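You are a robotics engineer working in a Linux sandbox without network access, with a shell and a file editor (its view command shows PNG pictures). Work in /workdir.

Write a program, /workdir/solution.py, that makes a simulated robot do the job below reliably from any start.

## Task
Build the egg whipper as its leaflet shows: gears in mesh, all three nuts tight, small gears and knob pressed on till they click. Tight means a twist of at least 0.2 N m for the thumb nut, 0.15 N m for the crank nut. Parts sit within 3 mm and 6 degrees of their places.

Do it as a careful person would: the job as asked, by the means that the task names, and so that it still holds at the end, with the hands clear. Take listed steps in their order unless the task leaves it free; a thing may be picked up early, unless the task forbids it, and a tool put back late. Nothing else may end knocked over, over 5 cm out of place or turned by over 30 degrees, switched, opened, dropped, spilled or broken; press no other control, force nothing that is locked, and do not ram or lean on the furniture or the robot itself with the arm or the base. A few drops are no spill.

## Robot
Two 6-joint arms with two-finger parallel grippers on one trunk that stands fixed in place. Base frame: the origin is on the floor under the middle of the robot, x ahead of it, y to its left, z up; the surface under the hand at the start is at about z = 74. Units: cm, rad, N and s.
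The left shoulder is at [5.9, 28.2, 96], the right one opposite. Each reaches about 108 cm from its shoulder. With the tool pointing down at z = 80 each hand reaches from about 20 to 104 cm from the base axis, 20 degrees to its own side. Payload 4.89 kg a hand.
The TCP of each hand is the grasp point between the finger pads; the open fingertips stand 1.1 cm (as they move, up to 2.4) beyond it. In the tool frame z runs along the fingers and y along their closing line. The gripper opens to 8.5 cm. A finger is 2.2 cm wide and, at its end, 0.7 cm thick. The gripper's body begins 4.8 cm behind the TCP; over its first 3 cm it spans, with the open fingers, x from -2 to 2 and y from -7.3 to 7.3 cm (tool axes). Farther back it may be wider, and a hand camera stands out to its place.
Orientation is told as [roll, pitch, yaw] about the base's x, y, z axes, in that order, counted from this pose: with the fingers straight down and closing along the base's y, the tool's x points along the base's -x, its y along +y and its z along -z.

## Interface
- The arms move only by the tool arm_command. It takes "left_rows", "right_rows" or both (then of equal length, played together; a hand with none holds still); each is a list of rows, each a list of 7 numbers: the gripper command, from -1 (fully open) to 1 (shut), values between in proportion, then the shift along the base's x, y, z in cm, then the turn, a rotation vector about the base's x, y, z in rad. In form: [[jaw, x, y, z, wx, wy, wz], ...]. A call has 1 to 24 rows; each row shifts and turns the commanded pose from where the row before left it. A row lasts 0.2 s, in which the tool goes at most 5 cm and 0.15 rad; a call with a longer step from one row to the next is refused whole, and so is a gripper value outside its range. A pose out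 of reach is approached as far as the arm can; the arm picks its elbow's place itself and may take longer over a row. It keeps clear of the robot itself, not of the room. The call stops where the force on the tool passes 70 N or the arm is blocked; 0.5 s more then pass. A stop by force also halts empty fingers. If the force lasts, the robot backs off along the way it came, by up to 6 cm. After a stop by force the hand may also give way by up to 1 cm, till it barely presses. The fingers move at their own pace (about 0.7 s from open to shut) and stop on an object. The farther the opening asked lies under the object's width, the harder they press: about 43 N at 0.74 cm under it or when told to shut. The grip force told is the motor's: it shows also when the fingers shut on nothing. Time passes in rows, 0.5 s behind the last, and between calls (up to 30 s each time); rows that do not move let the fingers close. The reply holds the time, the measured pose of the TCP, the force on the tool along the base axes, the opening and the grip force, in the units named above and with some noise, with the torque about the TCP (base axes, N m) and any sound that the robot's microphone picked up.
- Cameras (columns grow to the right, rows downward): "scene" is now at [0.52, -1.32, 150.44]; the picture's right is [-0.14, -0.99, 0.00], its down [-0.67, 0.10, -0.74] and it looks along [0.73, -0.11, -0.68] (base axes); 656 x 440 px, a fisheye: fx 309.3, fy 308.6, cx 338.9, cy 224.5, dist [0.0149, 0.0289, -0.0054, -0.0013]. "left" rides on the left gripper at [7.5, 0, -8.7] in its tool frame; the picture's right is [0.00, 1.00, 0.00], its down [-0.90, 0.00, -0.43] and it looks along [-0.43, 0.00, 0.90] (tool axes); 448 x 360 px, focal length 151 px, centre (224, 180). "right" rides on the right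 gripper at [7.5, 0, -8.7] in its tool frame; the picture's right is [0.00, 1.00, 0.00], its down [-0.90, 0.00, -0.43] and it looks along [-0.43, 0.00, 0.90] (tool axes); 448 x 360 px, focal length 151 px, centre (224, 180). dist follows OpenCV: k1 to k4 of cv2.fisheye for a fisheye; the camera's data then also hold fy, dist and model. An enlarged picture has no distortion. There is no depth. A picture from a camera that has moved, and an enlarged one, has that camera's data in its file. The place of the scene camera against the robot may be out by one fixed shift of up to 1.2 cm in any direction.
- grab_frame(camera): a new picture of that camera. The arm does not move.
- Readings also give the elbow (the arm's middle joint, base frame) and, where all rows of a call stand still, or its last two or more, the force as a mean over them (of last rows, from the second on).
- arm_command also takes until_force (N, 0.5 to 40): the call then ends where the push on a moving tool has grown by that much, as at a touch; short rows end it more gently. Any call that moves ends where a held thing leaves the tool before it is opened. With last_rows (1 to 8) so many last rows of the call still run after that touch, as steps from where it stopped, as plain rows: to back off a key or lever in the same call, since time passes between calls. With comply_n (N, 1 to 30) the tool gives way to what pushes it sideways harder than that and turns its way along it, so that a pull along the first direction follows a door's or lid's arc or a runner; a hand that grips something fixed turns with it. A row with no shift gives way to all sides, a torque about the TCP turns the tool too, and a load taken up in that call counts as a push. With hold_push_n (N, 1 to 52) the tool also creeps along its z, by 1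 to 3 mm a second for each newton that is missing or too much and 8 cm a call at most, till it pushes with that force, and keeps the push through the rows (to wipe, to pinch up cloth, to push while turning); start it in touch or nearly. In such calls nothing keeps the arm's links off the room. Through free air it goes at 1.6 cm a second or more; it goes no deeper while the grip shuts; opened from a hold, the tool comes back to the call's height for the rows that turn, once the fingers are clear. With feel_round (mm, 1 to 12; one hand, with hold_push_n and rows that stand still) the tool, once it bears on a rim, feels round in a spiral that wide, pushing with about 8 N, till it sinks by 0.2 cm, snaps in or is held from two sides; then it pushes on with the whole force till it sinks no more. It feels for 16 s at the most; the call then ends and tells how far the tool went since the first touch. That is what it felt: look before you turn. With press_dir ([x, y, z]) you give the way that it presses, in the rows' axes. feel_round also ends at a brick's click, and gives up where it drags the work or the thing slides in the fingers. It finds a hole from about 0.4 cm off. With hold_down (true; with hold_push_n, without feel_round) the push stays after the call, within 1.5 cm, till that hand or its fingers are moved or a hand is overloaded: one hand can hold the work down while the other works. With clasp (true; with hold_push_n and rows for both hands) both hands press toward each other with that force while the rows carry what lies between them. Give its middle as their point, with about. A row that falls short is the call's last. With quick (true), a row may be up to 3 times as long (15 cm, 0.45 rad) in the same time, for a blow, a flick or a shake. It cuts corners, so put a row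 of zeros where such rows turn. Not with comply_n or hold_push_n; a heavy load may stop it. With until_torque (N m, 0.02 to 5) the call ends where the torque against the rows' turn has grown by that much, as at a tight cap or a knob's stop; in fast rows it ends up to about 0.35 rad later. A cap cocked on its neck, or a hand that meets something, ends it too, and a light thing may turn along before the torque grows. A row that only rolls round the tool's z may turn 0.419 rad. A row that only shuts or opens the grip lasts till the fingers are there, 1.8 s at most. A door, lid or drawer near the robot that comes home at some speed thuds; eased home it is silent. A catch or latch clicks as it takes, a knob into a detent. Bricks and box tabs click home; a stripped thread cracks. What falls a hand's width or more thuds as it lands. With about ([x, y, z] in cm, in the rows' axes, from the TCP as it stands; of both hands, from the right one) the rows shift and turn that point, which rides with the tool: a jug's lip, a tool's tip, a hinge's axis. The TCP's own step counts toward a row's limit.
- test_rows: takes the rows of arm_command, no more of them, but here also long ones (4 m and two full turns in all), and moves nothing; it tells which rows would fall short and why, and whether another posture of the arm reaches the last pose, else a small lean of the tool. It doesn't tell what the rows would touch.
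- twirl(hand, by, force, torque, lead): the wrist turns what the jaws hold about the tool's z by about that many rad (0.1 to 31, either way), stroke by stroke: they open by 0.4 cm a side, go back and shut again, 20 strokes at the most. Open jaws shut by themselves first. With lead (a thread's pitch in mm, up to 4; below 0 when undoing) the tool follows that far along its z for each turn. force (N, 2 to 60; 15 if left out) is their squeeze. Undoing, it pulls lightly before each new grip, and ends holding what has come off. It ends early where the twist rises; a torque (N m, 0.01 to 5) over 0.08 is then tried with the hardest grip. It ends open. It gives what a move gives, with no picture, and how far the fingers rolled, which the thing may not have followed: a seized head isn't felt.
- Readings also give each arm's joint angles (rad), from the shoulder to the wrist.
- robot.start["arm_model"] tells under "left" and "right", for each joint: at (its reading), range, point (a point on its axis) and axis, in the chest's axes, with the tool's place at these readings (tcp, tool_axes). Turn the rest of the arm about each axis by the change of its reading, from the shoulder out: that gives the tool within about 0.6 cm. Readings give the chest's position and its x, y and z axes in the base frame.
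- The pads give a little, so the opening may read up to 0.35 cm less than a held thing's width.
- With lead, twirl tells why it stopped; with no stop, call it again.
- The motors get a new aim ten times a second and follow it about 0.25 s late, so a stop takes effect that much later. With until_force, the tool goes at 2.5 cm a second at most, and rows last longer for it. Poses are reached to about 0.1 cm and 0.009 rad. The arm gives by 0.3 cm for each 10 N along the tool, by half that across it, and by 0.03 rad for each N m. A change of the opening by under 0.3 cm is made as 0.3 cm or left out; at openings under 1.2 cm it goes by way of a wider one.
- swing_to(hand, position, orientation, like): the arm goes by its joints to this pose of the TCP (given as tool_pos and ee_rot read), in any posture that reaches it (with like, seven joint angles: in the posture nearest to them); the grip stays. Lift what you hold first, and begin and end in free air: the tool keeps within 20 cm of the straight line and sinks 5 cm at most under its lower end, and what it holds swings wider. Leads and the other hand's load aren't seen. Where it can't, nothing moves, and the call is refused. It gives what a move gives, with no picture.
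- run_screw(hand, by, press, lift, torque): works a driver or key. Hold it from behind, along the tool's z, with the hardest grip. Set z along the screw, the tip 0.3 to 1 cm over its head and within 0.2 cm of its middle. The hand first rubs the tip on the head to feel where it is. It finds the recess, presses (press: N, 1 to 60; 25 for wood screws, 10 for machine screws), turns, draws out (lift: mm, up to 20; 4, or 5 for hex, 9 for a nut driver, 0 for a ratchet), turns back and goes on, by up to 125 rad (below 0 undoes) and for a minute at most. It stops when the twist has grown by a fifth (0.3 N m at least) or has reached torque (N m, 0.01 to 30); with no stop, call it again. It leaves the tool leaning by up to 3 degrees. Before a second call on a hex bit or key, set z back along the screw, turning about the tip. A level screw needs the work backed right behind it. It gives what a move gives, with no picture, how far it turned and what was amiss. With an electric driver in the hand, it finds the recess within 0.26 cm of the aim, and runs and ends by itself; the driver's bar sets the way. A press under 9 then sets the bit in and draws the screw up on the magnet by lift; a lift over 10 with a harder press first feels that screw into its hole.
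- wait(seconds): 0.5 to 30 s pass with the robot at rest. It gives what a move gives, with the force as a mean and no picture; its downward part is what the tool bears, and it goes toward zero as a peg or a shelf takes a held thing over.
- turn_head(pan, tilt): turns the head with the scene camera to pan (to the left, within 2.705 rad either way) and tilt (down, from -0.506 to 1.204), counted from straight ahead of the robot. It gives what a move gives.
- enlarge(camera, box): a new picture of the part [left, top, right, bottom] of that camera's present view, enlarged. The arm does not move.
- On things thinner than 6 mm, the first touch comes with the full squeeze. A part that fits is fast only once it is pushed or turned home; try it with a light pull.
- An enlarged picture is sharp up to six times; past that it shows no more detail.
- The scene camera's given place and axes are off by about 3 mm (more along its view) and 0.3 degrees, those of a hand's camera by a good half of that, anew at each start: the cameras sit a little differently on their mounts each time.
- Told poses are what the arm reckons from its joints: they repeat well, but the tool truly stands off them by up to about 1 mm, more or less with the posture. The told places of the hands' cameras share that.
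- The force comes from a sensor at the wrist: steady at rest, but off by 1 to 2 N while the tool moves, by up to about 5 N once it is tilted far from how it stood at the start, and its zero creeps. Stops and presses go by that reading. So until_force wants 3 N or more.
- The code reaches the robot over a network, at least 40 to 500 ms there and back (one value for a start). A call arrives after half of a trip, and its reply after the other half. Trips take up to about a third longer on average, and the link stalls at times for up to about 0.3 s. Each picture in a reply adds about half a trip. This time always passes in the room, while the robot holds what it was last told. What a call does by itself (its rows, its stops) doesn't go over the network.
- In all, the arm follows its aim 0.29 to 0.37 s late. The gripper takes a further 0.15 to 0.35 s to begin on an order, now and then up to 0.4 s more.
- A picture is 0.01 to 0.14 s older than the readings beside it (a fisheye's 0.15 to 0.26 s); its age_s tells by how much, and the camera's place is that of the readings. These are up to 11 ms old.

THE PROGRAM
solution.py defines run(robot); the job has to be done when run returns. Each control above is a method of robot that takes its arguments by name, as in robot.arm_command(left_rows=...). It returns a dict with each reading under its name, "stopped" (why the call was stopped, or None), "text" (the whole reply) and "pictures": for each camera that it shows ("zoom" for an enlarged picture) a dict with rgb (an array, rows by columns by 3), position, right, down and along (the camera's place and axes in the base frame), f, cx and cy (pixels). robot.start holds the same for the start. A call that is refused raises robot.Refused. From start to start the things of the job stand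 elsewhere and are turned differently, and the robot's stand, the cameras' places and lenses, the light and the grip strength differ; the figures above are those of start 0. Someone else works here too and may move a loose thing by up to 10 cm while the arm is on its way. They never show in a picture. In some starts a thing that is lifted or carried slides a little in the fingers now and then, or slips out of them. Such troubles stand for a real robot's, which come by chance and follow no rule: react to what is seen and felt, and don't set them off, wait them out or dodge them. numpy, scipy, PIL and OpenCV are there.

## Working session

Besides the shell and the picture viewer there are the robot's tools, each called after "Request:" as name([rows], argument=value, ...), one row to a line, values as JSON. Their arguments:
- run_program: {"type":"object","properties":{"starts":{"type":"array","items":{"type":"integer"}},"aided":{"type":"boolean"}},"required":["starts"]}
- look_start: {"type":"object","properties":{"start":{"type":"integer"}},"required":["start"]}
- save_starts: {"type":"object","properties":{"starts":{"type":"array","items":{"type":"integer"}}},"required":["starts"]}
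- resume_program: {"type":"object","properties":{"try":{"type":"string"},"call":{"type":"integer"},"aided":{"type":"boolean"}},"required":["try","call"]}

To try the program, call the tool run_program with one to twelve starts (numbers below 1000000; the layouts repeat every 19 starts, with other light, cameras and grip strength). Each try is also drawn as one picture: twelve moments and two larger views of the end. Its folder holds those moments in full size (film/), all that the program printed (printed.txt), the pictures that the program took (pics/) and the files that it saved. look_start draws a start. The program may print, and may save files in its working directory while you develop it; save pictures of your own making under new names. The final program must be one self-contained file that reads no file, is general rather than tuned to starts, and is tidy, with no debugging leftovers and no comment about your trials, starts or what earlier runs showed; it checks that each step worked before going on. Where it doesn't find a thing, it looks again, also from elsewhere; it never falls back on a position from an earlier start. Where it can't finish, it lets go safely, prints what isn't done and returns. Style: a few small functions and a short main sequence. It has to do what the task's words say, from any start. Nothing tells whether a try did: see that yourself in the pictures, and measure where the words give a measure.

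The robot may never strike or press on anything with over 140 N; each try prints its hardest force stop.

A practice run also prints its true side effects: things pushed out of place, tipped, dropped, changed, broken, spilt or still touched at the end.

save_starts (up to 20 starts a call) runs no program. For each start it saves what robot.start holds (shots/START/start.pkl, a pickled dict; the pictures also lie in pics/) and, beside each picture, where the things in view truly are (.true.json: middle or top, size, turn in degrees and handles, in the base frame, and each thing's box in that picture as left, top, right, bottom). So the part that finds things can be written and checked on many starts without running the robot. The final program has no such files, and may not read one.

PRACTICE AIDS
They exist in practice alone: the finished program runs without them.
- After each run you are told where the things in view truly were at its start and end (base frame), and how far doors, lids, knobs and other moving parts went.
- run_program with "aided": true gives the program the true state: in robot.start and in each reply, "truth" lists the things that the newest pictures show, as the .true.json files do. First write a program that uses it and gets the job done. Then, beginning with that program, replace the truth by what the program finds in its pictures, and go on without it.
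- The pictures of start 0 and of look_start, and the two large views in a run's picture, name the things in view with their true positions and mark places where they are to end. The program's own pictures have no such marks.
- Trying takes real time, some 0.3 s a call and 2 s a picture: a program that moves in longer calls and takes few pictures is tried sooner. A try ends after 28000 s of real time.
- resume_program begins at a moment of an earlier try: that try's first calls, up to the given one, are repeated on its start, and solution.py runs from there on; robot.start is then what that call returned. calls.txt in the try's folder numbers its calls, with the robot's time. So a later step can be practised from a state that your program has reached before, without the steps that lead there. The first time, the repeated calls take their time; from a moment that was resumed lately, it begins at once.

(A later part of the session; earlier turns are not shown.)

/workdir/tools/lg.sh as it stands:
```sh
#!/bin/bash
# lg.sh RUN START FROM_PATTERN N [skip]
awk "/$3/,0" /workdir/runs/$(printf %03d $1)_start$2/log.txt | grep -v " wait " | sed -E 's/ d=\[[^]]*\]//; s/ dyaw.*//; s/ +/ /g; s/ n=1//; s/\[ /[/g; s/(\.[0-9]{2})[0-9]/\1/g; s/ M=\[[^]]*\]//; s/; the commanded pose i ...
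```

Request:
run_program(starts=[69,70,71,72,73,74,75,76,77,78,79,80], aided=true)

```text
start 69: the program ran to its end; ended at 1196 s after 525 calls; force stops 0; side effects: none; picture: runs/028_start69/film.png
truly, at the start (base frame, cm): whipper base middle [48.5, -9.7, 81.2], turned -11.0 degrees; whipper bowl middle [59.7, -33.3, 77.8], turned -98.0 degrees; gear deck middle [47.8, 11.4, 76.6], turned 13.0 degrees; bridge plate middle [64.9, 11.8, 75.8], turned -94.0 degrees; beater middle [73.5, -31.3, 79.0], turned -88.0 degrees; beater middle [60.4, -46.7, 78.2], turned -164.0 degrees; large gear middle [66.6, -16.8, 78.5], turned 99.0 degrees; spacer sleeve middle [44.9, 25.6, 75.3], turned 147.0 degrees; spacer sleeve middle [68.4, 25.1, 75.3], turned 32.0 degrees; crank arm middle [74.7, -2.1, 75.2], turned 70.0 degrees; funnel middle [92.9, -46.0, 77.3], turned 175.0 degrees; yolk strainer middle [93.1, -36.4, 74.9], turned -135.0 degrees; small gear middle [36.3, -27.6, 74.8], turned -119.0 degrees; small gear middle [84.2, -36.3, 74.8], turned 48.0 degrees; thumb nut middle [70.4, 37.7, 74.8], turned -78.0 degrees; thumb nut middle [65.5, 36.8, 74.8], turned 91.0 degrees
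truly, at the end (base frame, cm): whipper base middle [48.5, -9.6, 81.2], turned -11.0 degrees; whipper bowl middle [48.5, -9.0, 79.4], turned -152.0 degrees; gear deck middle [48.6, -9.0, 84.5], turned -11.0 degrees; bridge plate middle [48.9, -7.2, 86.8], turned -11.0 degrees; beater middle [46.2, -10.6, 81.5], turned 9.0 degrees; beater middle [50.4, -11.3, 81.5], turned 137.0 degrees; large gear middle [45.8, -5.0, 88.3], turned -175.0 degrees; spacer sleeve middle [40.5, -7.5, 85.1], turned 148.0 degrees; spacer sleeve middle [56.7, -10.6, 85.1], turned 35.0 degrees; crank arm middle [43.2, -5.3, 92.0], turned -174.0 degrees; funnel middle [52.6, -6.7, 86.1], turned 177.0 degrees; yolk strainer middle [52.6, -6.7, 89.4], turned -157.0 degrees; small gear middle [46.2, -10.6, 85.4], turned -19.0 degrees; small gear middle [50.4, -11.3, 85.4], turned -40.0 degrees; thumb nut middle [56.6, -10.6, 88.0], turned -101.0 degrees; thumb nut middle [40.5, -7.5, 88.0], turned 55.0 degrees
Trouble: the left arm stopped: stopped in row 5 (left hand): the held thing left the tool; the commanded pose is now the measured one.
The egg whipper is built.

start 70: the program did not end by itself; ended at 9 s after 9 calls; force stops 0; side effects: none; picture: runs/028_start70/film.png
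truly, at the start (base frame, cm): whipper base middle [52.0, -2.4, 81.2], turned 173.0 degrees; whipper bowl middle [63.6, -30.6, 77.8], turned -75.0 degrees; gear deck middle [62.7, 18.9, 76.6], turned -88.0 degrees; bridge plate middle [75.8, 19.4, 75.8], turned -88.0 degrees; beater middle [52.5, -15.7, 78.2], turned -44.0 degrees; beater middle [87.2, -54.8, 78.2], turned 1.0 degrees; large gear middle [73.5, -4.5, 78.5], turned 104.0 degrees; spacer sleeve middle [40.4, 25.1, 75.3], turned 117.0 degrees; spacer sleeve middle [52.4, 14.7, 75.3], turned -93.0 degrees; crank arm middle [65.3, 31.9, 75.2], turned -178.0 degrees; funnel middle [96.2, -32.3, 77.3], turned 74.0 degrees; yolk strainer middle [96.7, -45.7, 74.9], turned 126.0 degrees; small gear middle [49.0, -42.0, 74.8], turned -108.0 degrees; small gear middle [45.1, -27.2, 74.8], turned -104.0 degrees; thumb nut middle [49.0, 43.4, 74.8], turned -64.0 degrees; thumb nut middle [45.4, 13.7, 74.8], turned -89.0 degrees
truly, at the end (base frame, cm): whipper base middle [52.0, -2.4, 81.2], turned 173.0 degrees; whipper bowl middle [63.6, -30.6, 77.8], turned -75.0 degrees; gear deck middle [62.7, 18.9, 76.6], turned -88.0 degrees; bridge plate middle [75.8, 19.4, 75.8], turned -88.0 degrees; beater middle [52.5, -15.7, 78.2], turned -44.0 degrees; beater middle [87.2, -54.8, 78.2], turned 1.0 degrees; large gear middle [73.5, -4.5, 78.5], turned 104.0 degrees; spacer sleeve middle [40.4, 25.1, 75.3], turned 117.0 degrees; spacer sleeve middle [52.4, 14.7, 75.3], turned -93.0 degrees; crank arm middle [65.3, 31.9, 75.2], turned -178.0 degrees; funnel middle [96.2, -32.3, 77.3], turned 74.0 degrees; yolk strainer middle [96.7, -45.7, 74.9], turned 126.0 degrees; small gear middle [49.0, -42.0, 74.8],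 turned -108.0 degrees; small gear middle [45.1, -27.2, 74.8], turned -104.0 degrees; thumb nut middle [49.0, 43.4, 74.8], turned -64.0 degrees; thumb nut middle [45.4, 13.7, 74.8], turned -89.0 degrees

start 71: the program ran to its end; ended at 1169 s after 506 calls; force stops 0; side effects: none; picture: runs/028_start71/film.png
truly, at the start (base frame, cm): whipper base middle [66.6, -2.3, 81.2], turned -89.0 degrees; whipper bowl middle [63.1, -30.4, 77.8], turned -84.0 degrees; gear deck middle [59.0, 41.6, 75.2], turned -21.0 degrees; bridge plate middle [75.2, 19.8, 75.8], turned -91.0 degrees; beater middle [85.3, -24.9, 78.2], turned -69.0 degrees; beater middle [103.0, -33.2, 78.2], turned 174.0 degrees; large gear middle [80.2, -12.1, 78.5], turned -86.0 degrees; spacer sleeve middle [46.4, 0.1, 75.3], turned -154.0 degrees; spacer sleeve middle [50.4, 12.2, 75.3], turned -8.0 degrees; crank arm middle [81.8, 5.6, 75.2], turned 6.0 degrees; funnel middle [77.5, -34.3, 80.1], turned -90.0 degrees; yolk strainer middle [86.9, -37.7, 74.9], turned 92.0 degrees; small gear middle [41.9, -20.9, 74.8], turned -178.0 degrees; small gear middle [45.7, -10.0, 74.8], turned 53.0 degrees; thumb nut middle [93.2, 31.7, 74.8], turned -59.0 degrees; thumb nut middle [71.0, 43.4, 74.8], turned 7.0 degrees
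truly, at the end (base frame, cm): whipper base middle [66.6, -2.3, 81.2], turned -89.0 degrees; whipper bowl middle [67.2, -2.4, 79.4], turned -53.0 degrees; gear deck middle [67.3, -2.3, 84.5], turned -89.0 degrees; bridge plate middle [69.1, -2.2, 86.8], turned -89.0 degrees; beater middle [65.3, -0.1, 81.5], turned -14.0 degrees; beater middle [65.4, -4.4, 81.5], turned 159.0 degrees; large gear middle [70.7, 1.3, 88.3], turned 13.0 degrees; spacer sleeve middle [67.2, 6.0, 85.1], turned -157.0 degrees; spacer sleeve middle [67.4, -10.4, 85.1], turned -6.0 degrees; crank arm middle [69.9, 3.8, 92.0], turned 108.0 degrees; funnel middle [70.4, -5.8, 86.1], turned -91.0 degrees; yolk strainer middle [70.4, -5.8, 89.4], turned 121.0 degrees; small gear middle [65.3, -0.1, 85.4], turned -122.0 degrees; small gear middle [65.4, -4.4, 85.4], turned 27.0 degrees; thumb nut middle [67.2, 5.9, 88.0], turned -86.0 degrees; thumb nut middle [67.4, -10.5, 88.0], turned -20.0 degrees
The egg whipper is built.

start 72: the program ran to its end; ended at 1358 s after 587 calls; force stops 0; side effects: none; picture: runs/028_start72/film.png
truly, at the start (base frame, cm): whipper base middle [61.1, -6.4, 81.2], turned -90.0 degrees; whipper bowl middle [59.7, -24.8, 77.8], turned -91.0 degrees; gear deck middle [48.4, 17.8, 76.2], turned -7.0 degrees; bridge plate middle [72.3, 20.0, 75.8], turned -93.0 degrees; beater middle [70.9, -37.9, 78.2], turned -122.0 degrees; beater middle [93.4, -30.6, 78.2], turned 5.0 degrees; large gear middle [83.0, -11.2, 78.5], turned -82.0 degrees; spacer sleeve middle [79.8, 31.8, 75.3], turned 71.0 degrees; spacer sleeve middle [68.6, 41.8, 75.3], turned 90.0 degrees; crank arm middle [74.5, 3.1, 75.2], turned 97.0 degrees; funnel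 middle [79.7, -34.3, 80.1], turned -94.0 degrees; yolk strainer middle [44.0, -35.6, 74.9], turned 50.0 degrees; small gear middle [41.2, -3.0, 74.8], turned -154.0 degrees; small gear middle [101.1, -42.4, 74.8], turned -114.0 degrees; thumb nut middle [82.2, 21.7, 74.8], turned -46.0 degrees; thumb nut middle [48.5, 37.1, 74.8], turned 54.0 degrees
truly, at the end (base frame, cm): whipper base middle [61.1, -6.3, 81.2], turned -90.0 degrees; whipper bowl middle [61.7, -6.4, 79.4], turned -90.0 degrees; gear deck middle [61.8, -6.3, 84.5], turned -90.0 degrees; bridge plate middle [63.5, -6.3, 86.8], turned -90.0 degrees; beater middle [59.7, -4.2, 81.5], turned 81.0 degrees; beater middle [59.8, -8.4, 81.5], turned 161.0 degrees; large gear middle [65.2, -2.8, 88.3], turned -75.0 degrees; spacer sleeve middle [61.6, 1.9, 85.1], turned 59.0 degrees; spacer sleeve middle [61.7, -14.6, 85.1], turned 86.0 degrees; crank arm middle [64.3, -0.3, 92.0], turned 108.0 degrees; funnel middle [64.7, -9.7, 86.1], turned -92.0 degrees; yolk strainer middle [64.7, -9.7, 89.4], turned 48.0 degrees; small gear middle [59.7, -4.2, 85.4], turned 53.0 degrees; small gear middle [59.8, -8.4, 85.4], turned 31.0 degrees; thumb nut middle [61.7, 1.9, 88.0], turned -68.0 degrees; thumb nut middle [61.7, -14.5, 88.0], turned 22.0 degrees
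Trouble: the right arm stopped: stopped in row 4 (right hand): the held thing left the tool; the commanded pose is now the measured one.
The egg whipper is built.

start 73: the program ran to its end; ended at 1234 s after 522 calls; force stops 0; side effects: none; picture: runs/028_start73/film.png
truly, at the start (base frame, cm): whipper base middle [67.6, -6.0, 81.2], turned -87.0 degrees; whipper bowl middle [64.5, -29.6, 77.8], turned -96.0 degrees; gear deck middle [54.1, 13.7, 76.5], turned -178.0 degrees; bridge plate middle [74.5, 17.1, 75.8], turned -93.0 degrees; beater middle [53.4, -20.3, 78.2], turned 6.0 degrees; beater middle [42.2, -28.2, 78.2], turned -126.0 degrees; large gear middle [50.2, -10.8, 78.5], turned 17.0 degrees; spacer sleeve middle [83.8, 23.9, 75.3], turned -60.0 degrees; spacer sleeve middle [73.3, 43.9, 75.3], turned 133.0 degrees; crank arm middle [85.7, 2.4, 75.2], turned -105.0 degrees; funnel middle [91.1, -31.7, 77.3], turned 123.0 degrees; yolk strainer middle [91.8, -46.0, 74.9], turned 52.0 degrees; small gear middle [46.8, -41.8, 74.8], turned -15.0 degrees; small gear middle [61.7, -41.7, 74.8], turned 93.0 degrees; thumb nut middle [70.0, 31.7, 74.8], turned 159.0 degrees; thumb nut middle [85.9, 35.1, 74.8], turned 120.0 degrees
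truly, at the end (base frame, cm): whipper base middle [67.6, -6.0, 81.2], turned -87.0 degrees; whipper bowl middle [68.2, -6.0, 79.4], turned -61.0 degrees; gear deck middle [68.3, -5.9, 84.5], turned -87.0 degrees; bridge plate middle [70.0, -5.9, 86.8], turned -87.0 degrees; beater middle [66.5, -8.1, 81.5], turned 157.0 degrees; beater middle [66.1, -3.9, 81.5], turned 63.0 degrees; large gear middle [71.5, -2.2, 88.3], turned -158.0 degrees; spacer sleeve middle [67.8, 2.2, 85.1], turned -56.0 degrees; spacer sleeve middle [68.7, -14.1, 85.1], turned 119.0 degrees; crank arm middle [70.5, 0.2, 92.0], turned 111.0 degrees; funnel middle [71.4, -9.2, 86.1], turned 139.0 degrees; yolk strainer middle [71.4, -9.3, 89.4], turned 51.0 degrees; small gear middle [66.1, -3.9, 85.4], turned 170.0 degrees; small gear middle [66.5, -8.1, 85.4], turned -81.0 degrees; thumb nut middle [67.8, 2.2, 88.0], turned 144.0 degrees; thumb nut middle [68.7, -14.2, 88.0], turned 72.0 degrees
Trouble: the thumb nut has moved.
The egg whipper is built.

start 74: the program ran to its end; ended at 895 s after 416 calls; force stops 0; side effects: none; picture: runs/028_start74/film.png
truly, at the start (base frame, cm): whipper base middle [53.2, 2.1, 81.2], turned 94.0 degrees; whipper bowl middle [53.5, -20.0, 77.8], turned -107.0 degrees; gear deck middle [64.5, 25.4, 76.6], turned -86.0 degrees; bridge plate middle [77.5, 26.3, 75.8], turned -86.0 degrees; beater middle [87.0, -26.2, 78.2], turned 155.0 degrees; beater middle [75.3, 8.4, 78.2], turned 0.0 degrees; large gear middle [69.4, -4.2, 78.5], turned 101.0 degrees; spacer sleeve middle [53.8, 17.8, 75.3], turned -180.0 degrees; spacer sleeve middle [91.9, 32.1, 75.3], turned -78.0 degrees; crank arm middle [85.4, -16.5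, 75.2], turned -97.0 degrees; funnel middle [80.1, -0.6, 77.3], turned -136.0 degrees; yolk strainer middle [95.0, -46.3, 74.9], turned 165.0 degrees; small gear middle [98.1, -32.6, 74.8], turned -158.0 degrees; small gear middle [59.9, -34.3, 74.8], turned 37.0 degrees; thumb nut middle [84.0, 7.2, 74.8], turned 4.0 degrees; thumb nut middle [58.9, 52.2, 74.8], turned 63.0 degrees
truly, at the end (base frame, cm): whipper base middle [53.2, 2.1, 81.2], turned 94.0 degrees; whipper bowl middle [53.5, -20.0, 77.8], turned -107.0 degrees; gear deck middle [64.5, 25.4, 76.6], turned -86.0 degrees; bridge plate middle [77.5, 26.3, 75.8], turned -86.0 degrees; beater middle [87.0, -26.2, 78.2], turned 155.0 degrees; beater middle [75.3, 8.4, 78.2], turned 0.0 degrees; large gear middle [69.4, -4.2, 78.5], turned 101.0 degrees; spacer sleeve middle [53.8, 17.8, 75.3], turned -180.0 degrees; spacer sleeve middle [91.9, 32.1, 75.3], turned -78.0 degrees; crank arm middle [85.4, -16.5, 75.2], turned -97.0 degrees; funnel middle [80.1, -0.6, 77.3], turned -136.0 degrees; yolk strainer middle [95.0, -46.3, 74.9], turned 165.0 degrees; small gear middle [98.1, -32.6, 74.8], turned -158.0 degrees; small gear middle [59.9, -34.3, 74.8], turned 37.0 degrees; thumb nut middle [84.0, 7.2, 74.8], turned 4.0 degrees; thumb nut middle [58.9, 52.2, 74.8], turned 63.0 degrees
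Trouble: the base cannot be found.
Trouble: the base cannot be found.
Trouble: the base cannot be found.
Trouble: the base cannot be found.
Trouble: the base cannot be found.
Trouble: the base cannot be found.
Not done: the bowl is not mounted, the deck is not mounted, the beater is not mounted, the beater is not mounted, the small gear is not mounted, the small gear is not mounted, the large gear is not mounted, the sleeve is not mounted, the sleeve is not mounted, the bridge is not mounted, the thumb nut is not mounted, the thumb nut is not mounted, the crank is not mounted, the crank nut is not mounted, the knob is not mounted, the funnel is not mounted, the strainer is not mounted.

start 75: the program ran to its end; ended at 1385 s after 497 calls; force stops 0; side effects: none; picture: runs/028_start75/film.png
truly, at the start (base frame, cm): whipper base middle [51.4, -13.3, 81.2], turned 87.0 degrees; whipper bowl middle [58.1, -33.4, 77.8], turned -102.0 degrees; gear deck middle [49.7, 6.9, 76.6], turned -174.0 degrees; bridge plate middle [67.3, 12.8, 75.8], turned -87.0 degrees; beater middle [71.2, -27.1, 79.0], turned -91.0 degrees; beater middle [62.8, -44.8, 78.2], turned 30.0 degrees; large gear middle [70.2, -14.7, 78.5], turned 34.0 degrees; spacer sleeve middle [52.0, 24.0, 75.3], turned -4.0 degrees; spacer sleeve middle [70.8, 25.4, 75.3], turned -105.0 degrees; crank arm middle [78.4, -4.9, 75.2], turned 177.0 degrees; funnel middle [71.1, -39.2, 80.1], turned -91.0 degrees; yolk strainer middle [81.7, -39.7, 74.9], turned 17.0 degrees; small gear middle [33.4, -21.4, 74.8], turned -44.0 degrees; small gear middle [93.9, -51.3, 74.8], turned -35.0 degrees; thumb nut middle [74.6, 39.4, 74.8], turned -127.0 degrees; thumb nut middle [65.2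, -1.7, 74.8], turned 51.0 degrees
truly, at the end (base frame, cm): whipper base middle [51.3, -13.3, 81.2], turned 87.0 degrees; whipper bowl middle [50.8, -13.1, 79.4], turned -146.0 degrees; gear deck middle [50.7, -13.2, 84.5], turned 87.0 degrees; bridge plate middle [48.9, -13.2, 86.8], turned 87.0 degrees; beater middle [52.7, -11.2, 81.5], turned -86.0 degrees; large gear middle [47.1, -16.5, 88.3], turned 98.0 degrees; spacer sleeve middle [51.1, -5.1, 85.1], turned -8.0 degrees; spacer sleeve middle [50.3, -21.4, 85.1], turned -100.0 degrees; crank arm middle [47.9, -19.1, 92.0], turned -73.0 degrees; funnel middle [47.9, -9.5, 86.1], turned -92.0 degrees; yolk strainer middle [47.9, -9.6, 89.4], turned 22.0 degrees; small gear middle [52.6, -15.4, 85.4], turned 87.0 degrees; small gear middle [52.7, -11.2, 85.4], turned -160.0 degrees; thumb nut middle [50.3, -21.4, 88.0], turned -151.0 degrees; thumb nut middle [51.1, -5.1, 88.0], turned 15.0 degrees; crank nut middle [47.1, -16.5, 92.5], turned -31.0 degrees
Trouble: the left arm stopped: stopped in row 4 (left hand): the held thing left the tool; the commanded pose is now the measured one.
The egg whipper is built.

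start 76: the program ran to its end; ended at 1194 s after 507 calls; force stops 0; side effects: none; picture: runs/028_start76/film.png
truly, at the start (base frame, cm): whipper base middle [50.4, -4.6, 81.2], turned 104.0 degrees; whipper bowl middle [57.3, -26.9, 77.8], turned -71.0 degrees; gear deck middle [47.9, 19.6, 76.2], turned -4.0 degrees; bridge plate middle [70.0, 17.7, 75.8], turned -100.0 degrees; beater middle [85.8, -41.4, 78.2], turned 165.0 degrees; beater middle [63.9, -39.7, 78.2], turned 174.0 degrees; large gear middle [71.4, -10.2, 78.5], turned 31.0 degrees; spacer sleeve middle [60.8, 35.2, 75.3], turned -49.0 degrees; spacer sleeve middle [45.0, 30.0, 75.3], turned -47.0 degrees; crank arm middle [71.3, 1.0, 75.2], turned -61.0 degrees; funnel middle [95.5, -29.4, 77.3], turned -68.0 degrees; yolk strainer middle [82.7, -34.4, 74.9], turned 80.0 degrees; small gear middle [38.3, -26.9, 74.8], turned -76.0 degrees; small gear middle [42.5, -35.0, 74.8], turned 21.0 degrees; thumb nut middle [79.0, 27.5, 74.8], turned -52.0 degrees; thumb nut middle [42.2, 40.8, 74.8], turned 52.0 degrees
truly, at the end (base frame, cm): whipper base middle [50.4, -4.6, 81.2], turned 104.0 degrees; whipper bowl middle [49.8, -4.7, 79.4], turned -44.0 degrees; gear deck middle [49.8, -4.8, 84.5], turned 103.0 degrees; bridge plate middle [48.0, -5.2, 86.8], turned 104.0 degrees; beater middle [51.2, -2.3, 81.5], turned -176.0 degrees; beater middle [52.2, -6.5, 81.5], turned 127.0 degrees; large gear middle [47.3, -9.0, 88.3], turned 126.0 degrees; spacer sleeve middle [47.9, 3.2, 85.1], turned -56.0 degrees; spacer sleeve middle [51.7, -12.8, 85.1], turned -50.0 degrees; crank arm middle [48.8, -11.2, 92.0], turned -55.0 degrees; funnel middle [46.1,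 -2.1, 86.1], turned -50.0 degrees; yolk strainer middle [46.2, -2.1, 89.4], turned 100.0 degrees; small gear middle [52.2, -6.5, 85.4], turned -124.0 degrees; small gear middle [51.2, -2.3, 85.4], turned 53.0 degrees; thumb nut middle [47.9, 3.2, 88.0], turned -88.0 degrees; thumb nut middle [51.7, -12.7, 88.0], turned 30.0 degrees
Trouble: the left arm stopped: stopped in row 6 (left hand): the held thing left the tool; the commanded pose is now the measured one.
The egg whipper is built.

start 77: the program ran to its end; ended at 1154 s after 475 calls; force stops 0; side effects: none; picture: runs/028_start77/film.png
truly, at the start (base frame, cm): whipper base middle [52.9, -2.2, 81.2], turned 73.0 degrees; whipper bowl middle [62.7, -34.3, 77.8], turned 94.0 degrees; gear deck middle [77.1, 41.5, 75.2], turned -29.0 degrees; bridge plate middle [74.7, 18.3, 75.8], turned -91.0 degrees; beater middle [60.0, -18.4, 78.2], turned 110.0 degrees; beater middle [85.0, -24.7, 78.2], turned 165.0 degrees; large gear middle [74.6, -2.5, 78.5], turned 92.0 degrees; spacer sleeve middle [36.2, 6.3, 75.3], turned 83.0 degrees; spacer sleeve middle [38.8, 22.8, 75.3], turned -74.0 degrees; crank arm middle [88.3, 19.6, 75.2], turned 170.0 degrees; funnel middle [88.9, -40.5, 77.3], turned -63.0 degrees; yolk strainer middle [90.1, -52.4, 74.9], turned 96.0 degrees; small gear middle [51.5, -23.6, 74.8], turned -7.0 degrees; small gear middle [69.2, -15.1, 74.8], turned -176.0 degrees; thumb nut middle [58.4, 30.8, 74.8], turned -15.0 degrees; thumb nut middle [45.5, 23.9, 74.8], turned -144.0 degrees
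truly, at the end (base frame, cm): whipper base middle [52.8, -2.2, 81.2], turned 73.0 degrees; whipper bowl middle [52.1, -2.0, 79.4], turned 108.0 degrees; gear deck middle [52.3, -2.0, 84.5], turned 73.0 degrees; bridge plate middle [50.5, -1.5, 86.8], turned 73.0 degrees; beater middle [53.6, -4.7, 81.5], turned -143.0 degrees; beater middle [54.7, -0.6, 81.5], turned 100.0 degrees; large gear middle [47.9, -4.4, 88.3], turned 176.0 degrees; spacer sleeve middle [49.8, -9.8, 85.1], turned 76.0 degrees; spacer sleeve middle [54.7, 5.8, 85.1], turned -67.0 degrees; crank arm middle [47.9, -7.0, 92.0], turned -92.0 degrees; funnel middle [50.5, 2.2, 86.1], turned -8.0 degrees; yolk strainer middle [50.5, 2.2, 89.4], turned 102.0 degrees; small gear middle [53.6, -4.7, 85.4], turned 99.0 degrees; small gear middle [54.7, -0.6, 85.4], turned 99.0 degrees; thumb nut middle [49.8, -9.8, 88.0], turned -48.0 degrees; thumb nut middle [54.7, 5.8, 88.0], turned -170.0 degrees
The egg whipper is built.

start 78: the program did not end by itself; ended at 8 s after 9 calls; force stops 0; side effects: none; picture: runs/028_start78/film.png
truly, at the start (base frame, cm): whipper base middle [59.2, -5.1, 81.2], turned 177.0 degrees; whipper bowl middle [53.8, -23.7, 77.8], turned -7.0 degrees; gear deck middle [54.5, 18.8, 76.6], turned 9.0 degrees; bridge plate middle [79.0, 16.6, 75.8], turned -85.0 degrees; beater middle [88.6, -5.6, 78.2], turned 70.0 degrees; beater middle [68.6, -25.9, 78.2], turned -19.0 degrees; large gear middle [78.8, -11.5, 78.5], turned -114.0 degrees; spacer sleeve middle [63.9, 29.8, 75.3], turned -134.0 degrees; spacer sleeve middle [83.8, 35.4, 75.3], turned -48.0 degrees; crank arm middle [92.1, 26.9, 75.2], turned -12.0 degrees; funnel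 middle [97.8, -31.1, 77.3], turned -42.0 degrees; yolk strainer middle [103.8, -40.8, 74.9], turned -92.0 degrees; small gear middle [66.3, -40.3, 74.8], turned 34.0 degrees; small gear middle [54.5, -37.4, 74.8], turned 67.0 degrees; thumb nut middle [90.4, 41.0, 74.8], turned -25.0 degrees; crank knob middle [86.5, 2.0, 75.2], turned -164.0 degrees
truly, at the end (base frame, cm): whipper base middle [59.2, -5.1, 81.2], turned 177.0 degrees; whipper bowl middle [53.8, -23.7, 77.8], turned -7.0 degrees; gear deck middle [54.5, 18.8, 76.6], turned 9.0 degrees; bridge plate middle [79.0, 16.6, 75.8], turned -85.0 degrees; beater middle [88.6, -5.6, 78.2], turned 70.0 degrees; beater middle [68.6, -25.9, 78.2], turned -19.0 degrees; large gear middle [78.8, -11.5, 78.5], turned -114.0 degrees; spacer sleeve middle [63.9, 29.8, 75.3], turned -134.0 degrees; spacer sleeve middle [83.8, 35.4, 75.3], turned -48.0 degrees; crank arm middle [92.1, 26.9, 75.2], turned -12.0 degrees; funnel middle [97.8, -31.1, 77.3], turned -42.0 degrees; yolk strainer middle [103.8, -40.8, 74.9], turned -92.0 degrees; small gear middle [66.3, -40.3, 74.8], turned 34.0 degrees; small gear middle [54.5, -37.4, 74.8], turned 67.0 degrees; thumb nut middle [90.4, 41.0, 74.8], turned -25.0 degrees; crank nut middle [83.5, -2.8, 74.8], turned 91.0 degrees

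start 79: the program ran to its end; ended at 1325 s after 532 calls; force stops 0; side effects: none; picture: runs/028_start79/film.png
truly, at the start (base frame, cm): whipper base middle [58.5, 5.1, 81.2], turned -94.0 degrees; whipper bowl middle [57.7, -18.4, 77.8], turned -87.0 degrees; gear deck middle [48.4, 32.3, 76.5], turned 33.0 degrees; bridge plate middle [64.9, 33.8, 75.8], turned -71.0 degrees; beater middle [75.5, -32.7, 78.2], turned -164.0 degrees; beater middle [54.3, -32.7, 78.2], turned 179.0 degrees; large gear middle [73.9, -1.4, 78.5], turned -83.0 degrees; spacer sleeve middle [43.1, 49.3, 75.3], turned 85.0 degrees; spacer sleeve middle [54.7, 52.3, 75.3], turned 98.0 degrees; crank arm middle [85.6, 31.7, 75.2], turned 57.0 degrees; funnel middle [45.9, -36.9, 77.3], turned 11.0 degrees; yolk strainer middle [81.0, -42.7, 74.9], turned 25.0 degrees; small gear middle [43.0, 6.1, 74.8], turned -113.0 degrees; small gear middle [39.8, -11.5, 74.8], turned 44.0 degrees; thumb nut middle [48.3, 49.1, 74.8], turned -2.0 degrees; crank nut middle [72.1, 8.0, 74.8], turned 111.0 degrees
truly, at the end (base frame, cm): whipper base middle [58.5, 5.1, 81.2], turned -94.0 degrees; whipper bowl middle [57.7, -18.4, 77.8], turned -87.0 degrees; gear deck middle [48.4, 32.3, 76.5], turned 33.0 degrees; bridge plate middle [64.9, 33.8, 75.8], turned -71.0 degrees; beater middle [75.5, -32.7, 78.2], turned -164.0 degrees; beater middle [54.3, -32.7, 78.2], turned 179.0 degrees; large gear middle [73.9, -1.4, 78.5], turned -83.0 degrees; spacer sleeve middle [43.1, 49.3, 75.3], turned 85.0 degrees; spacer sleeve middle [54.7, 52.3, 75.3], turned 98.0 degrees; crank arm middle [85.6, 31.7, 75.2], turned 57.0 degrees; funnel middle [45.9, -36.9, 77.3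], turned 11.0 degrees; yolk strainer middle [81.0, -42.7, 74.9], turned 25.0 degrees; small gear middle [43.0, 6.1, 74.8], turned -113.0 degrees; small gear middle [39.8, -11.5, 74.8], turned 44.0 degrees; thumb nut middle [48.3, 49.1, 74.8], turned -2.0 degrees; crank nut middle [72.1, 8.0, 74.8], turned 111.0 degrees
Trouble: the base cannot be found.
Trouble: the base cannot be found.
Trouble: the base cannot be found.
Trouble: the base cannot be found.
Trouble: the base cannot be found.
Trouble: the base cannot be found.
Not done: the bowl is not mounted, the deck is not mounted, the beater is not mounted, the beater is not mounted, the small gear is not mounted, the small gear is not mounted, the large gear is not mounted, the sleeve is not mounted, the sleeve is not mounted, the bridge is not mounted, the thumb nut is not mounted, the thumb nut is not mounted, the crank is not mounted, the crank nut is not mounted, the knob is not mounted, the funnel is not mounted, the strainer is not mounted.

start 80: the program ran to its end; ended at 1216 s after 498 calls; force stops 0; side effects: none; picture: runs/028_start80/film.png
truly, at the start (base frame, cm): whipper base middle [51.7, 1.7, 81.2], turned 148.0 degrees; whipper bowl middle [55.6, -21.1, 77.8], turned -82.0 degrees; gear deck middle [50.2, 26.2, 76.6], turned -26.0 degrees; bridge plate middle [69.6, 23.8, 75.8], turned -93.0 degrees; beater middle [88.0, -27.4, 78.2], turned 46.0 degrees; beater middle [62.8, -35.6, 78.2], turned -136.0 degrees; large gear middle [76.7, -6.4, 78.5], turned 121.0 degrees; spacer sleeve middle [86.2, 33.8, 75.3], turned 54.0 degrees; spacer sleeve middle [79.2, 23.3, 75.3], turned 44.0 degrees; crank arm middle [74.7, 4.4, 75.2], turned 180.0 degrees; funnel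 middle [72.4, -33.6, 80.1], turned -93.0 degrees; yolk strainer middle [82.8, -38.5, 74.9], turned -166.0 degrees; small gear middle [38.7, -24.7, 74.8], turned 24.0 degrees; small gear middle [91.0, -41.3, 74.8], turned -74.0 degrees; thumb nut middle [80.6, 43.9, 74.8], turned 143.0 degrees; thumb nut middle [62.7, 42.2, 74.8], turned -177.0 degrees
truly, at the end (base frame, cm): whipper base middle [51.7, 1.7, 81.2], turned 148.0 degrees; whipper bowl middle [51.4, 1.2, 79.4], turned -29.0 degrees; gear deck middle [51.4, 1.2, 84.5], turned 148.0 degrees; bridge plate middle [50.3, -0.5, 86.8], turned 148.0 degrees; beater middle [53.9, 1.5, 82.0], turned -61.0 degrees; beater middle [50.6, 4.0, 81.5], turned -49.0 degrees; large gear middle [52.5, -3.6, 88.3], turned -109.0 degrees; spacer sleeve middle [58.3, -3.3, 85.1], turned 53.0 degrees; spacer sleeve middle [44.4, 5.5, 85.1], turned 50.0 degrees; crank arm middle [54.9, -4.5, 92.0], turned -21.0 degrees; funnel middle [46.8, 0.4, 86.1], turned -63.0 degrees; yolk strainer middle [46.8, 0.5, 89.4], turned -159.0 degrees; small gear middle [54.6, 2.0, 85.7], turned -77.0 degrees; small gear middle [50.6, 4.0, 85.4], turned 45.0 degrees; thumb nut middle [44.4, 5.5, 88.0], turned 109.0 degrees; thumb nut middle [58.3, -3.2, 88.0], turned 153.0 degrees
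The egg whipper is built.
```

```bash
cd /workdir && for s in 70 78; do ls runs/028_start$s | tr '\n' ' '; tail -3 runs/028_start$s/log.txt; tail -3 runs/028_start$s/printed.txt; done; for s in 74 79; do tools/lg.sh 28 $s "." 8; done; tools/lg.sh 28 80 "step 2 " 75 | grep -vE "^ v[0-9]+ beater (1.00|0.9)" | cut -c1-150
```

```text
calls.txt film film.png full.txt log.txt pics printed.txt solution.py v001.jpg   v001 overview
calls.txt film film.png full.txt log.txt pics printed.txt solution.py v001.jpg   v001 overview
 v001 overview
 v002 base n=4 0.40 at [52.36 2.46 74.09] tilt=[0.00 0. ]
 v003 overview
 v004 base n=4 0.41 at [52.27 2.44 74.05] tilt=[0.00 0.00]
!! Trouble: the base cannot be found.
 v005 overview
 v006 base n=4 0.39 at [52.25 2.43 74.05] tilt=[0. 0.00]
 v007 overview
 v001 overview
 v002 base n=4 0.48 at [59.13 4.89 73.95] tilt=[0. 0.]
 v003 base n=4 0.42 at [58.67 4.87 74.17] tilt=[-0.00 0.00]
 v004 overview
 v005 base n=4 0.45 at [59.46 4.91 73.78] tilt=[-0.00 0.00]
 v006 base n=4 0.45 at [58.69 4.88 74.18] tilt=[-0.00 0.00]
!! Trouble: the base cannot be found.
 v007 overview
-- step 2 beater call 74
 v024 beater 0.59 at [88.08 -27.37 74.78] tilt=[-0. 0.]
 pick right beater [88.09 -27.39 73.96] tilt 0
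 v025 beater n=2 1.00 at [88.12 -27.39 73.93] tilt=[0. 0.]
 held open=3.52
 v027 deck 0.96 at [51.38 1.13 83.22 ] tilt=[0. 0.]
 v028 deck 1.00 at [51.38 1.13 83.21] tilt=[0. 0.]
 v029 beater 0.89 at [54.45 9.26 86.82] tilt=[-0.00 0.00]
 v030 beater 0.89 at [54.20 1.65 84.72] tilt=[-0. -0.00]
 lined [-0.02 0.01] [-3.61 -0.48 -1.48]
 #95 r232 arm_c {'until_force': 6.0} z=86.04 F=[0.2 0. 4.1] open=3.52 
 #96 r233 arm_c {'until_force': 6.0} z=86.04 F=[1.1 0.5 1.2] open=3.52 stopped in row 1 (right hand): FORCE 
 left [0.10 -0.00 0.69] True
 TRUE beater W [-2.02 -2.07 7.58] yaw 44.0 tilt 0 [77.3, 85.8]
== s02 done: call 99 t=177.6 real=236
-- step 3 beater call 99
 pick right beater [62.87 -35.57 73.93] tilt 0
 v034 beater n=2 0.98 at [62.87 -35.57 73.95 ] tilt=[0. -0.]
 held open=3.52
 v036 deck 0.99 at [51.38 1.13 83.21] tilt=[0. 0.]
 v037 deck 1.00 at [51.39 1.12 83.21] tilt=[0. 0.]
 v038 beater 0.86 at [58.02 5.63 89.17] tilt=[0.00 -0. ]
 v039 beater 0.83 at [50.65 3.96 84.79] tilt=[0.00 -0. ]
 v040 beater 0.81 at [50.69 3.95 84.78] tilt=[0.00 0. ]
 lined [0.00 0.01] [-0.02 1.87 3.70]
 #118 r261 arm_c {'until_force': 6.0} z=86.04 F=[0.5 0.1 1.1] open=3.52 stopped in row 24 (right hand): FORCE 
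 left [0.02 0.02 0.68 ] True
 TRUE beater W [-2.01 -2.07 7.58] yaw 44.0 tilt 0 [77.3, 85.8]
 TRUE beater W [2.20 -2.00 7.58] yaw -170.0 tilt 0 [77.3, 85.8]
== s03 done: call 121 t=208.0 real=264
-- step 4 small gear call 121
 v042 small gear 1.00 at [38.77 -24.72 74.03 ] tilt=[0. 0.]
 pick right small gear [38.77 -24.72 74.03 ] tilt 0
 v043 small gear n=2 0.85 at [38.78 -24.72 74.05] tilt=[0. 0.]
 v044 small gear 0.84 at [38.78 -24.78 74.05] tilt=[0.00 0.00]
 held open=1.73
 v045 deck 1.00 at [51.37 1.13 83.21] tilt=[0. 0.]
 v047 small gear 0.81 at [61.56 3.40 88.65] tilt=[-0.00 -0.00]
 v048 small gear 0.79 at [54.28 1.74 86.77] tilt=[-0.00 -0.00]
 v049 small gear 0.79 at [54.28 1.74 86.77 ] tilt=[0. -0.00]
 v050 small gear 0.80 at [54.28 1.73 86.77 ] tilt=[0.00 -0. ]
 v051 small gear 0.81 at [54.27 1.73 86.77] tilt=[0.00 -0. ]
 lined [0.03 0.00] [2.52 -0.73 1.27]
 #138 r284 arm_c {'until_force': 6.0} z=88.37 F=[0. 0.3 1.5] open=1.73 stopped in row 10 (right hand): FORCE 
 left [0.04 0.03 0.18] True
 #139 r288 arm_c {'until_force': 30} z=88.20 F=[-0.2 0.1 2.1] open=1.73 stopped in row 13 (right hand): FORCE [('heard', 'snap')]
 v052 small gear 1.00 at [54.37 1.76 84.6 ] tilt=[-0.01 -0.00]
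 TRUE small gear W [-2.11 -2.12 11.28] yaw 28.0 tilt 1 [84.5, 86.2]
== s04 done: call 142 t=233.9 real=291
-- step 5 small gear call 142
 v053 small gear 1.00 at [91.06 -41.26 74.00] tilt=[-0. -0.]
 pick right small gear [91.06 -41.26 74.00] tilt 0
 v054 small gear n=2 0.78 at [91.06 -41.26 74.01] tilt=[-0. 0.]
 v055 small gear 0.85 at [91.08 -41.32 74.03] tilt=[0.00 -0. ]
 held open=1.80
 v056 deck 0.92 at [51.41 1.12 83.22] tilt=[0.00 0. ]
 v058 small gear 0.94 at [54.33 1.72 84.55] tilt=[-0. 0.]
 v059 small gear 0.84 at [58.00 5.69 88.77] tilt=[0.00 0.00]
 v060 small gear 0.85 at [50.78 4.02 86.77] tilt=[-0. -0.00]
 v061 small gear 0.84 at [50.69 4.03 86.75 ] tilt=[-0.00 -0.00]
 lined [-0.00 0.03] [1.61 -0.79 -2.75]
 #162 r315 arm_c {'until_force': 6.0} z=88.20 F=[0.2 -0.5 0.9] open=1.80 stopped in row 9 (right hand): FORCE 
 left [0.01 0.03 0.1 ] True
 #163 r321 arm_c {'until_force': 30} z=88.10 F=[0.6 -0.3 0.8] open=1.80 stopped in row 13 (right hand): FORCE [('heard', 'snap')]
 v062 small gear 0.93 at [50.78 4.05 84.47] tilt=[-0.00 -0.00]
 TRUE small gear W [-1.98 -2.07 11.27] yaw 28.0 tilt 1 [84.5, 86.2]
```

```bash
cd /workdir && tools/lg.sh 28 80 "step 6 " 400 | grep -E "step|#|left \[|lined|TRUE" | cut -c1-170 | head -75; ls runs/028_start80/pics | head -5;  ls runs/028_start80/pics | wc -l
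```

```text
-- step 6 large gear call 166
 lined [-0.03 -0.03] [-4.81 -2.00 -4.11]
 #184 r349 arm_c {'until_force': 6.0} z=90.97 F=[0.3 -0.2 1.1] open=1.56 stopped in row 14 (right hand): FORCE 
 left [0.02 -0.05 0.09] True
 TRUE large gear W [-3.44 3.45 14.27] yaw 126.0 tilt 0 [83.7, 92.8]
-- step 7 sleeve call 187
 lined [-0.00 0.02] [-1.97 0.14 0.41]
 #207 r383 arm_c {'until_force': 6.0} z=87.49 F=[0. 0.9 -0.5] open=1.80 stopped in row 22 (left hand): FORCE 
 left [-0.03 0.01 0.04] True
 TRUE spacer sleeve W [-8.20 -0.02 11.07] yaw 53.0 tilt 0 [83.7, 86.4]
-- step 8 sleeve call 210
 lined [-0.00 0.00] [3.21 -4.02 -3.11]
 #229 r410 arm_c {'until_force': 6.0} z=87.58 F=[-0.2 -0.4 -0.6] open=1.76 stopped in row 22 (left hand): FORCE 
 left [-0.00 0.02 0.13] True
 TRUE spacer sleeve W [-8.20 0.01 11.08] yaw 53.0 tilt 0 [83.7, 86.4]
 TRUE spacer sleeve W [8.15 -0.07 11.07] yaw 50.0 tilt 0 [83.7, 86.4]
-- step 9 bridge call 232
 lined [-0.02 -0.02] [3.67 -1.80 1.38]
 #253 r443 arm_c {'until_force': 6.0} z=88.05 F=[-0.5 0.3 -2. ] open=5.80 
 #254 r446 arm_c {'until_force': 6.0} z=87.86 F=[-1. 0.2 -1.2] open=5.80 stopped in row 3 (left hand): FORCE 
 left [0.05 0.00 0.00] True
 TRUE bridge plate W [-0.08 1.83 12.77] yaw 148.0 tilt 4 [86.2, 87.4]
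-- step 10 thumb nut call 257
 lined [-0.00 -0.00] [0.59 1.51 2.96]
 #274 r469 arm_c {'until_force': 6.0} z=90.78 F=[-0.7 0.6 -0.4] open=2.71 stopped in row 7 (left hand): FORCE 
 left [0.06 0.02 0.79] True
 #275 r553 twirl {'hand': 'left', 'by': 31.0, 'torque': 0.2799999999999997, 'lead': 1.25} z=90.55 F=[-0.8 0.4 -2. ] open=4.12 [('f
 #278 r638 twirl {'hand': 'left', 'by': 31.0, 'torque': 0.2799999999999997, 'lead': 1.25} z=90.21 F=[-0.8 0. -1.4] open=4.12 [('fi
 #281 r691 twirl {'hand': 'left', 'by': 31.0, 'torque': 0.2799999999999997, 'lead': 1.25} z=90.05 F=[-0.1 0.2 -1.2] open=4.12 the 
 TRUE thumb nut W [-8.25 -0.15 13.98 ] yaw 153.0 tilt 0 [87.2, 88.7]
 TRUE whipper base W [-0.05 -0.74 7.18 ] yaw 148.0 tilt 0 [74.0, 88.4]
 TRUE bridge plate W [-0.05 1.86 12.78 ] yaw 148.0 tilt 0 [86.4, 87.2]
-- step 11 thumb nut call 286
 lined [0.06 -0.02] [-2.32 -0.46 0.02]
 #305 r716 arm_c {'until_force': 6.0} z=90.83 F=[-1. 0.9 -1.1] open=2.76 stopped in row 7 (left hand): FORCE 
 left [0.05 -0.00 0.82] True
 #306 r800 twirl {'hand': 'left', 'by': 31.0, 'torque': 0.2799999999999997, 'lead': 1.25} z=90.45 F=[-0.8 0.5 -1.3] open=4.12 [('f
 #309 r888 twirl {'hand': 'left', 'by': 31.0, 'torque': 0.2799999999999997, 'lead': 1.25} z=90.19 F=[-0.6 0.5 -0.5] open=4.12 [('f
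 #312 r938 twirl {'hand': 'left', 'by': 31.0, 'torque': 0.2799999999999997, 'lead': 1.25} z=90.10 F=[0.8 0.1 -0.2] open=4.12 the t
 TRUE thumb nut W [8.16 -0.08 13.98] yaw 109.0 tilt 0 [87.2, 88.7]
 TRUE thumb nut W [-8.22 -0.07 13.98] yaw 153.0 tilt 0 [87.2, 88.7]
 TRUE whipper base W [-0.03 -0.73 7.18] yaw 148.0 tilt 0 [74.0, 88.4]
 TRUE bridge plate W [-0.01 1.87 12.78] yaw 148.0 tilt 0 [86.4, 87.2]
-- step 12 crank call 317
 lined [-0.03 0.01] [-2.22 -3.84 0.68]
 #334 r962 arm_c {'until_force': 6.0} z=93.42 F=[-0.8 0.7 1.1] open=1.99 stopped in row 13 (left hand): FORCE 
 left [0.05 -0.01 0.00] True
 TRUE crank arm W [-2.62 5.84 17.47] yaw -145.0 tilt 12 [89.5, 93.6]
-- step 13 crank nut call 337
 lined [0.03 -0.04] [3.23 -1.88 0.19]
 #356 r986 arm_c {'until_force': 6.0} z=95.06 F=[-0.4 0.7 0.8] open=2.48 stopped in row 7 (left hand): FORCE 
 left [0.05 -0.04 0.65] True
 #359 r1111 twirl {'hand': 'left', 'by': 31.0, 'torque': 0.21, 'lead': 1.25} z=94.83 F=[-0.2 -0.3 -1.1] open=3.76 [('fingers rolle
 #362 r1214 twirl {'hand': 'left', 'by': 31.0, 'torque': 0.21, 'lead': 1.25} z=94.51 F=[-0.4 0. -0.4] open=3.76 [('fingers rolled'
 #365 r1329 twirl {'hand': 'left', 'by': 31.0, 'torque': 0.21, 'lead': 1.25} z=94.52 F=[0.7 0.4 0. ] open=3.67 the twist at the wr
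 #370 r1367 twirl {'hand': 'left', 'by': 5.20891246819987} z=94.56 F=[-0.3 0.4 -0.6] open=3.76 [('fingers rolled', 5.20), ('stroke
-- step 14 knob call 373
 #401 r1404 arm_c {'until_force': 5.0} z=76.99 F=[-1.1 0. -0.2] open=2.56 stopped in row 10 (left hand): FORCE 
 lined [0.03 0.02 ] [1.31 -0.80 2.00]
 #425 r1434 arm_c {'until_force': 6.0} z=94.67 F=[0.3 -0.1 -0.1] open=2.56 stopped in row 11 (left hand): FORCE 
 left [0.16 -0.06 0.09] True
 #426 r1443 arm_c {'until_force': 30} z=94.13 F=[6.2 -1.5 23.5] open=2.52 [('heard', 'snap')]
-- step 15 funnel call 429
 lined [-0.04 -0.04] [-4.21 2.31 0.02]
 #451 r1483 arm_c {'until_force': 6.0} z=89.94 F=[-0.3 0.5 0.8] open=5.40 stopped in row 20 (right hand): FORCE 
 left [-0.03 -0.00 -0.17] True
 TRUE funnel W [3.57 3.02 12.07] yaw -63.0 tilt 0 [82.8, 89.4]
-- step 16 strainer call 454
 lined [-0.01 -0.02] [-0.60 3.67 -1.62]
 #492 r1530 arm_c {'until_force': 6.0} z=91.39 F=[-0.4 0.2 0.9] open=5.40 stopped in row 7 (right hand): FORCE 
 left [0.00 0.01 0.36] True
 TRUE yolk strainer W [3.54 2.95 15.37] yaw -159.0 tilt 0 [88.5, 90.3]
000_left.json
000_left.png
000_right.json
000_right.png
000_scene.json
442
```

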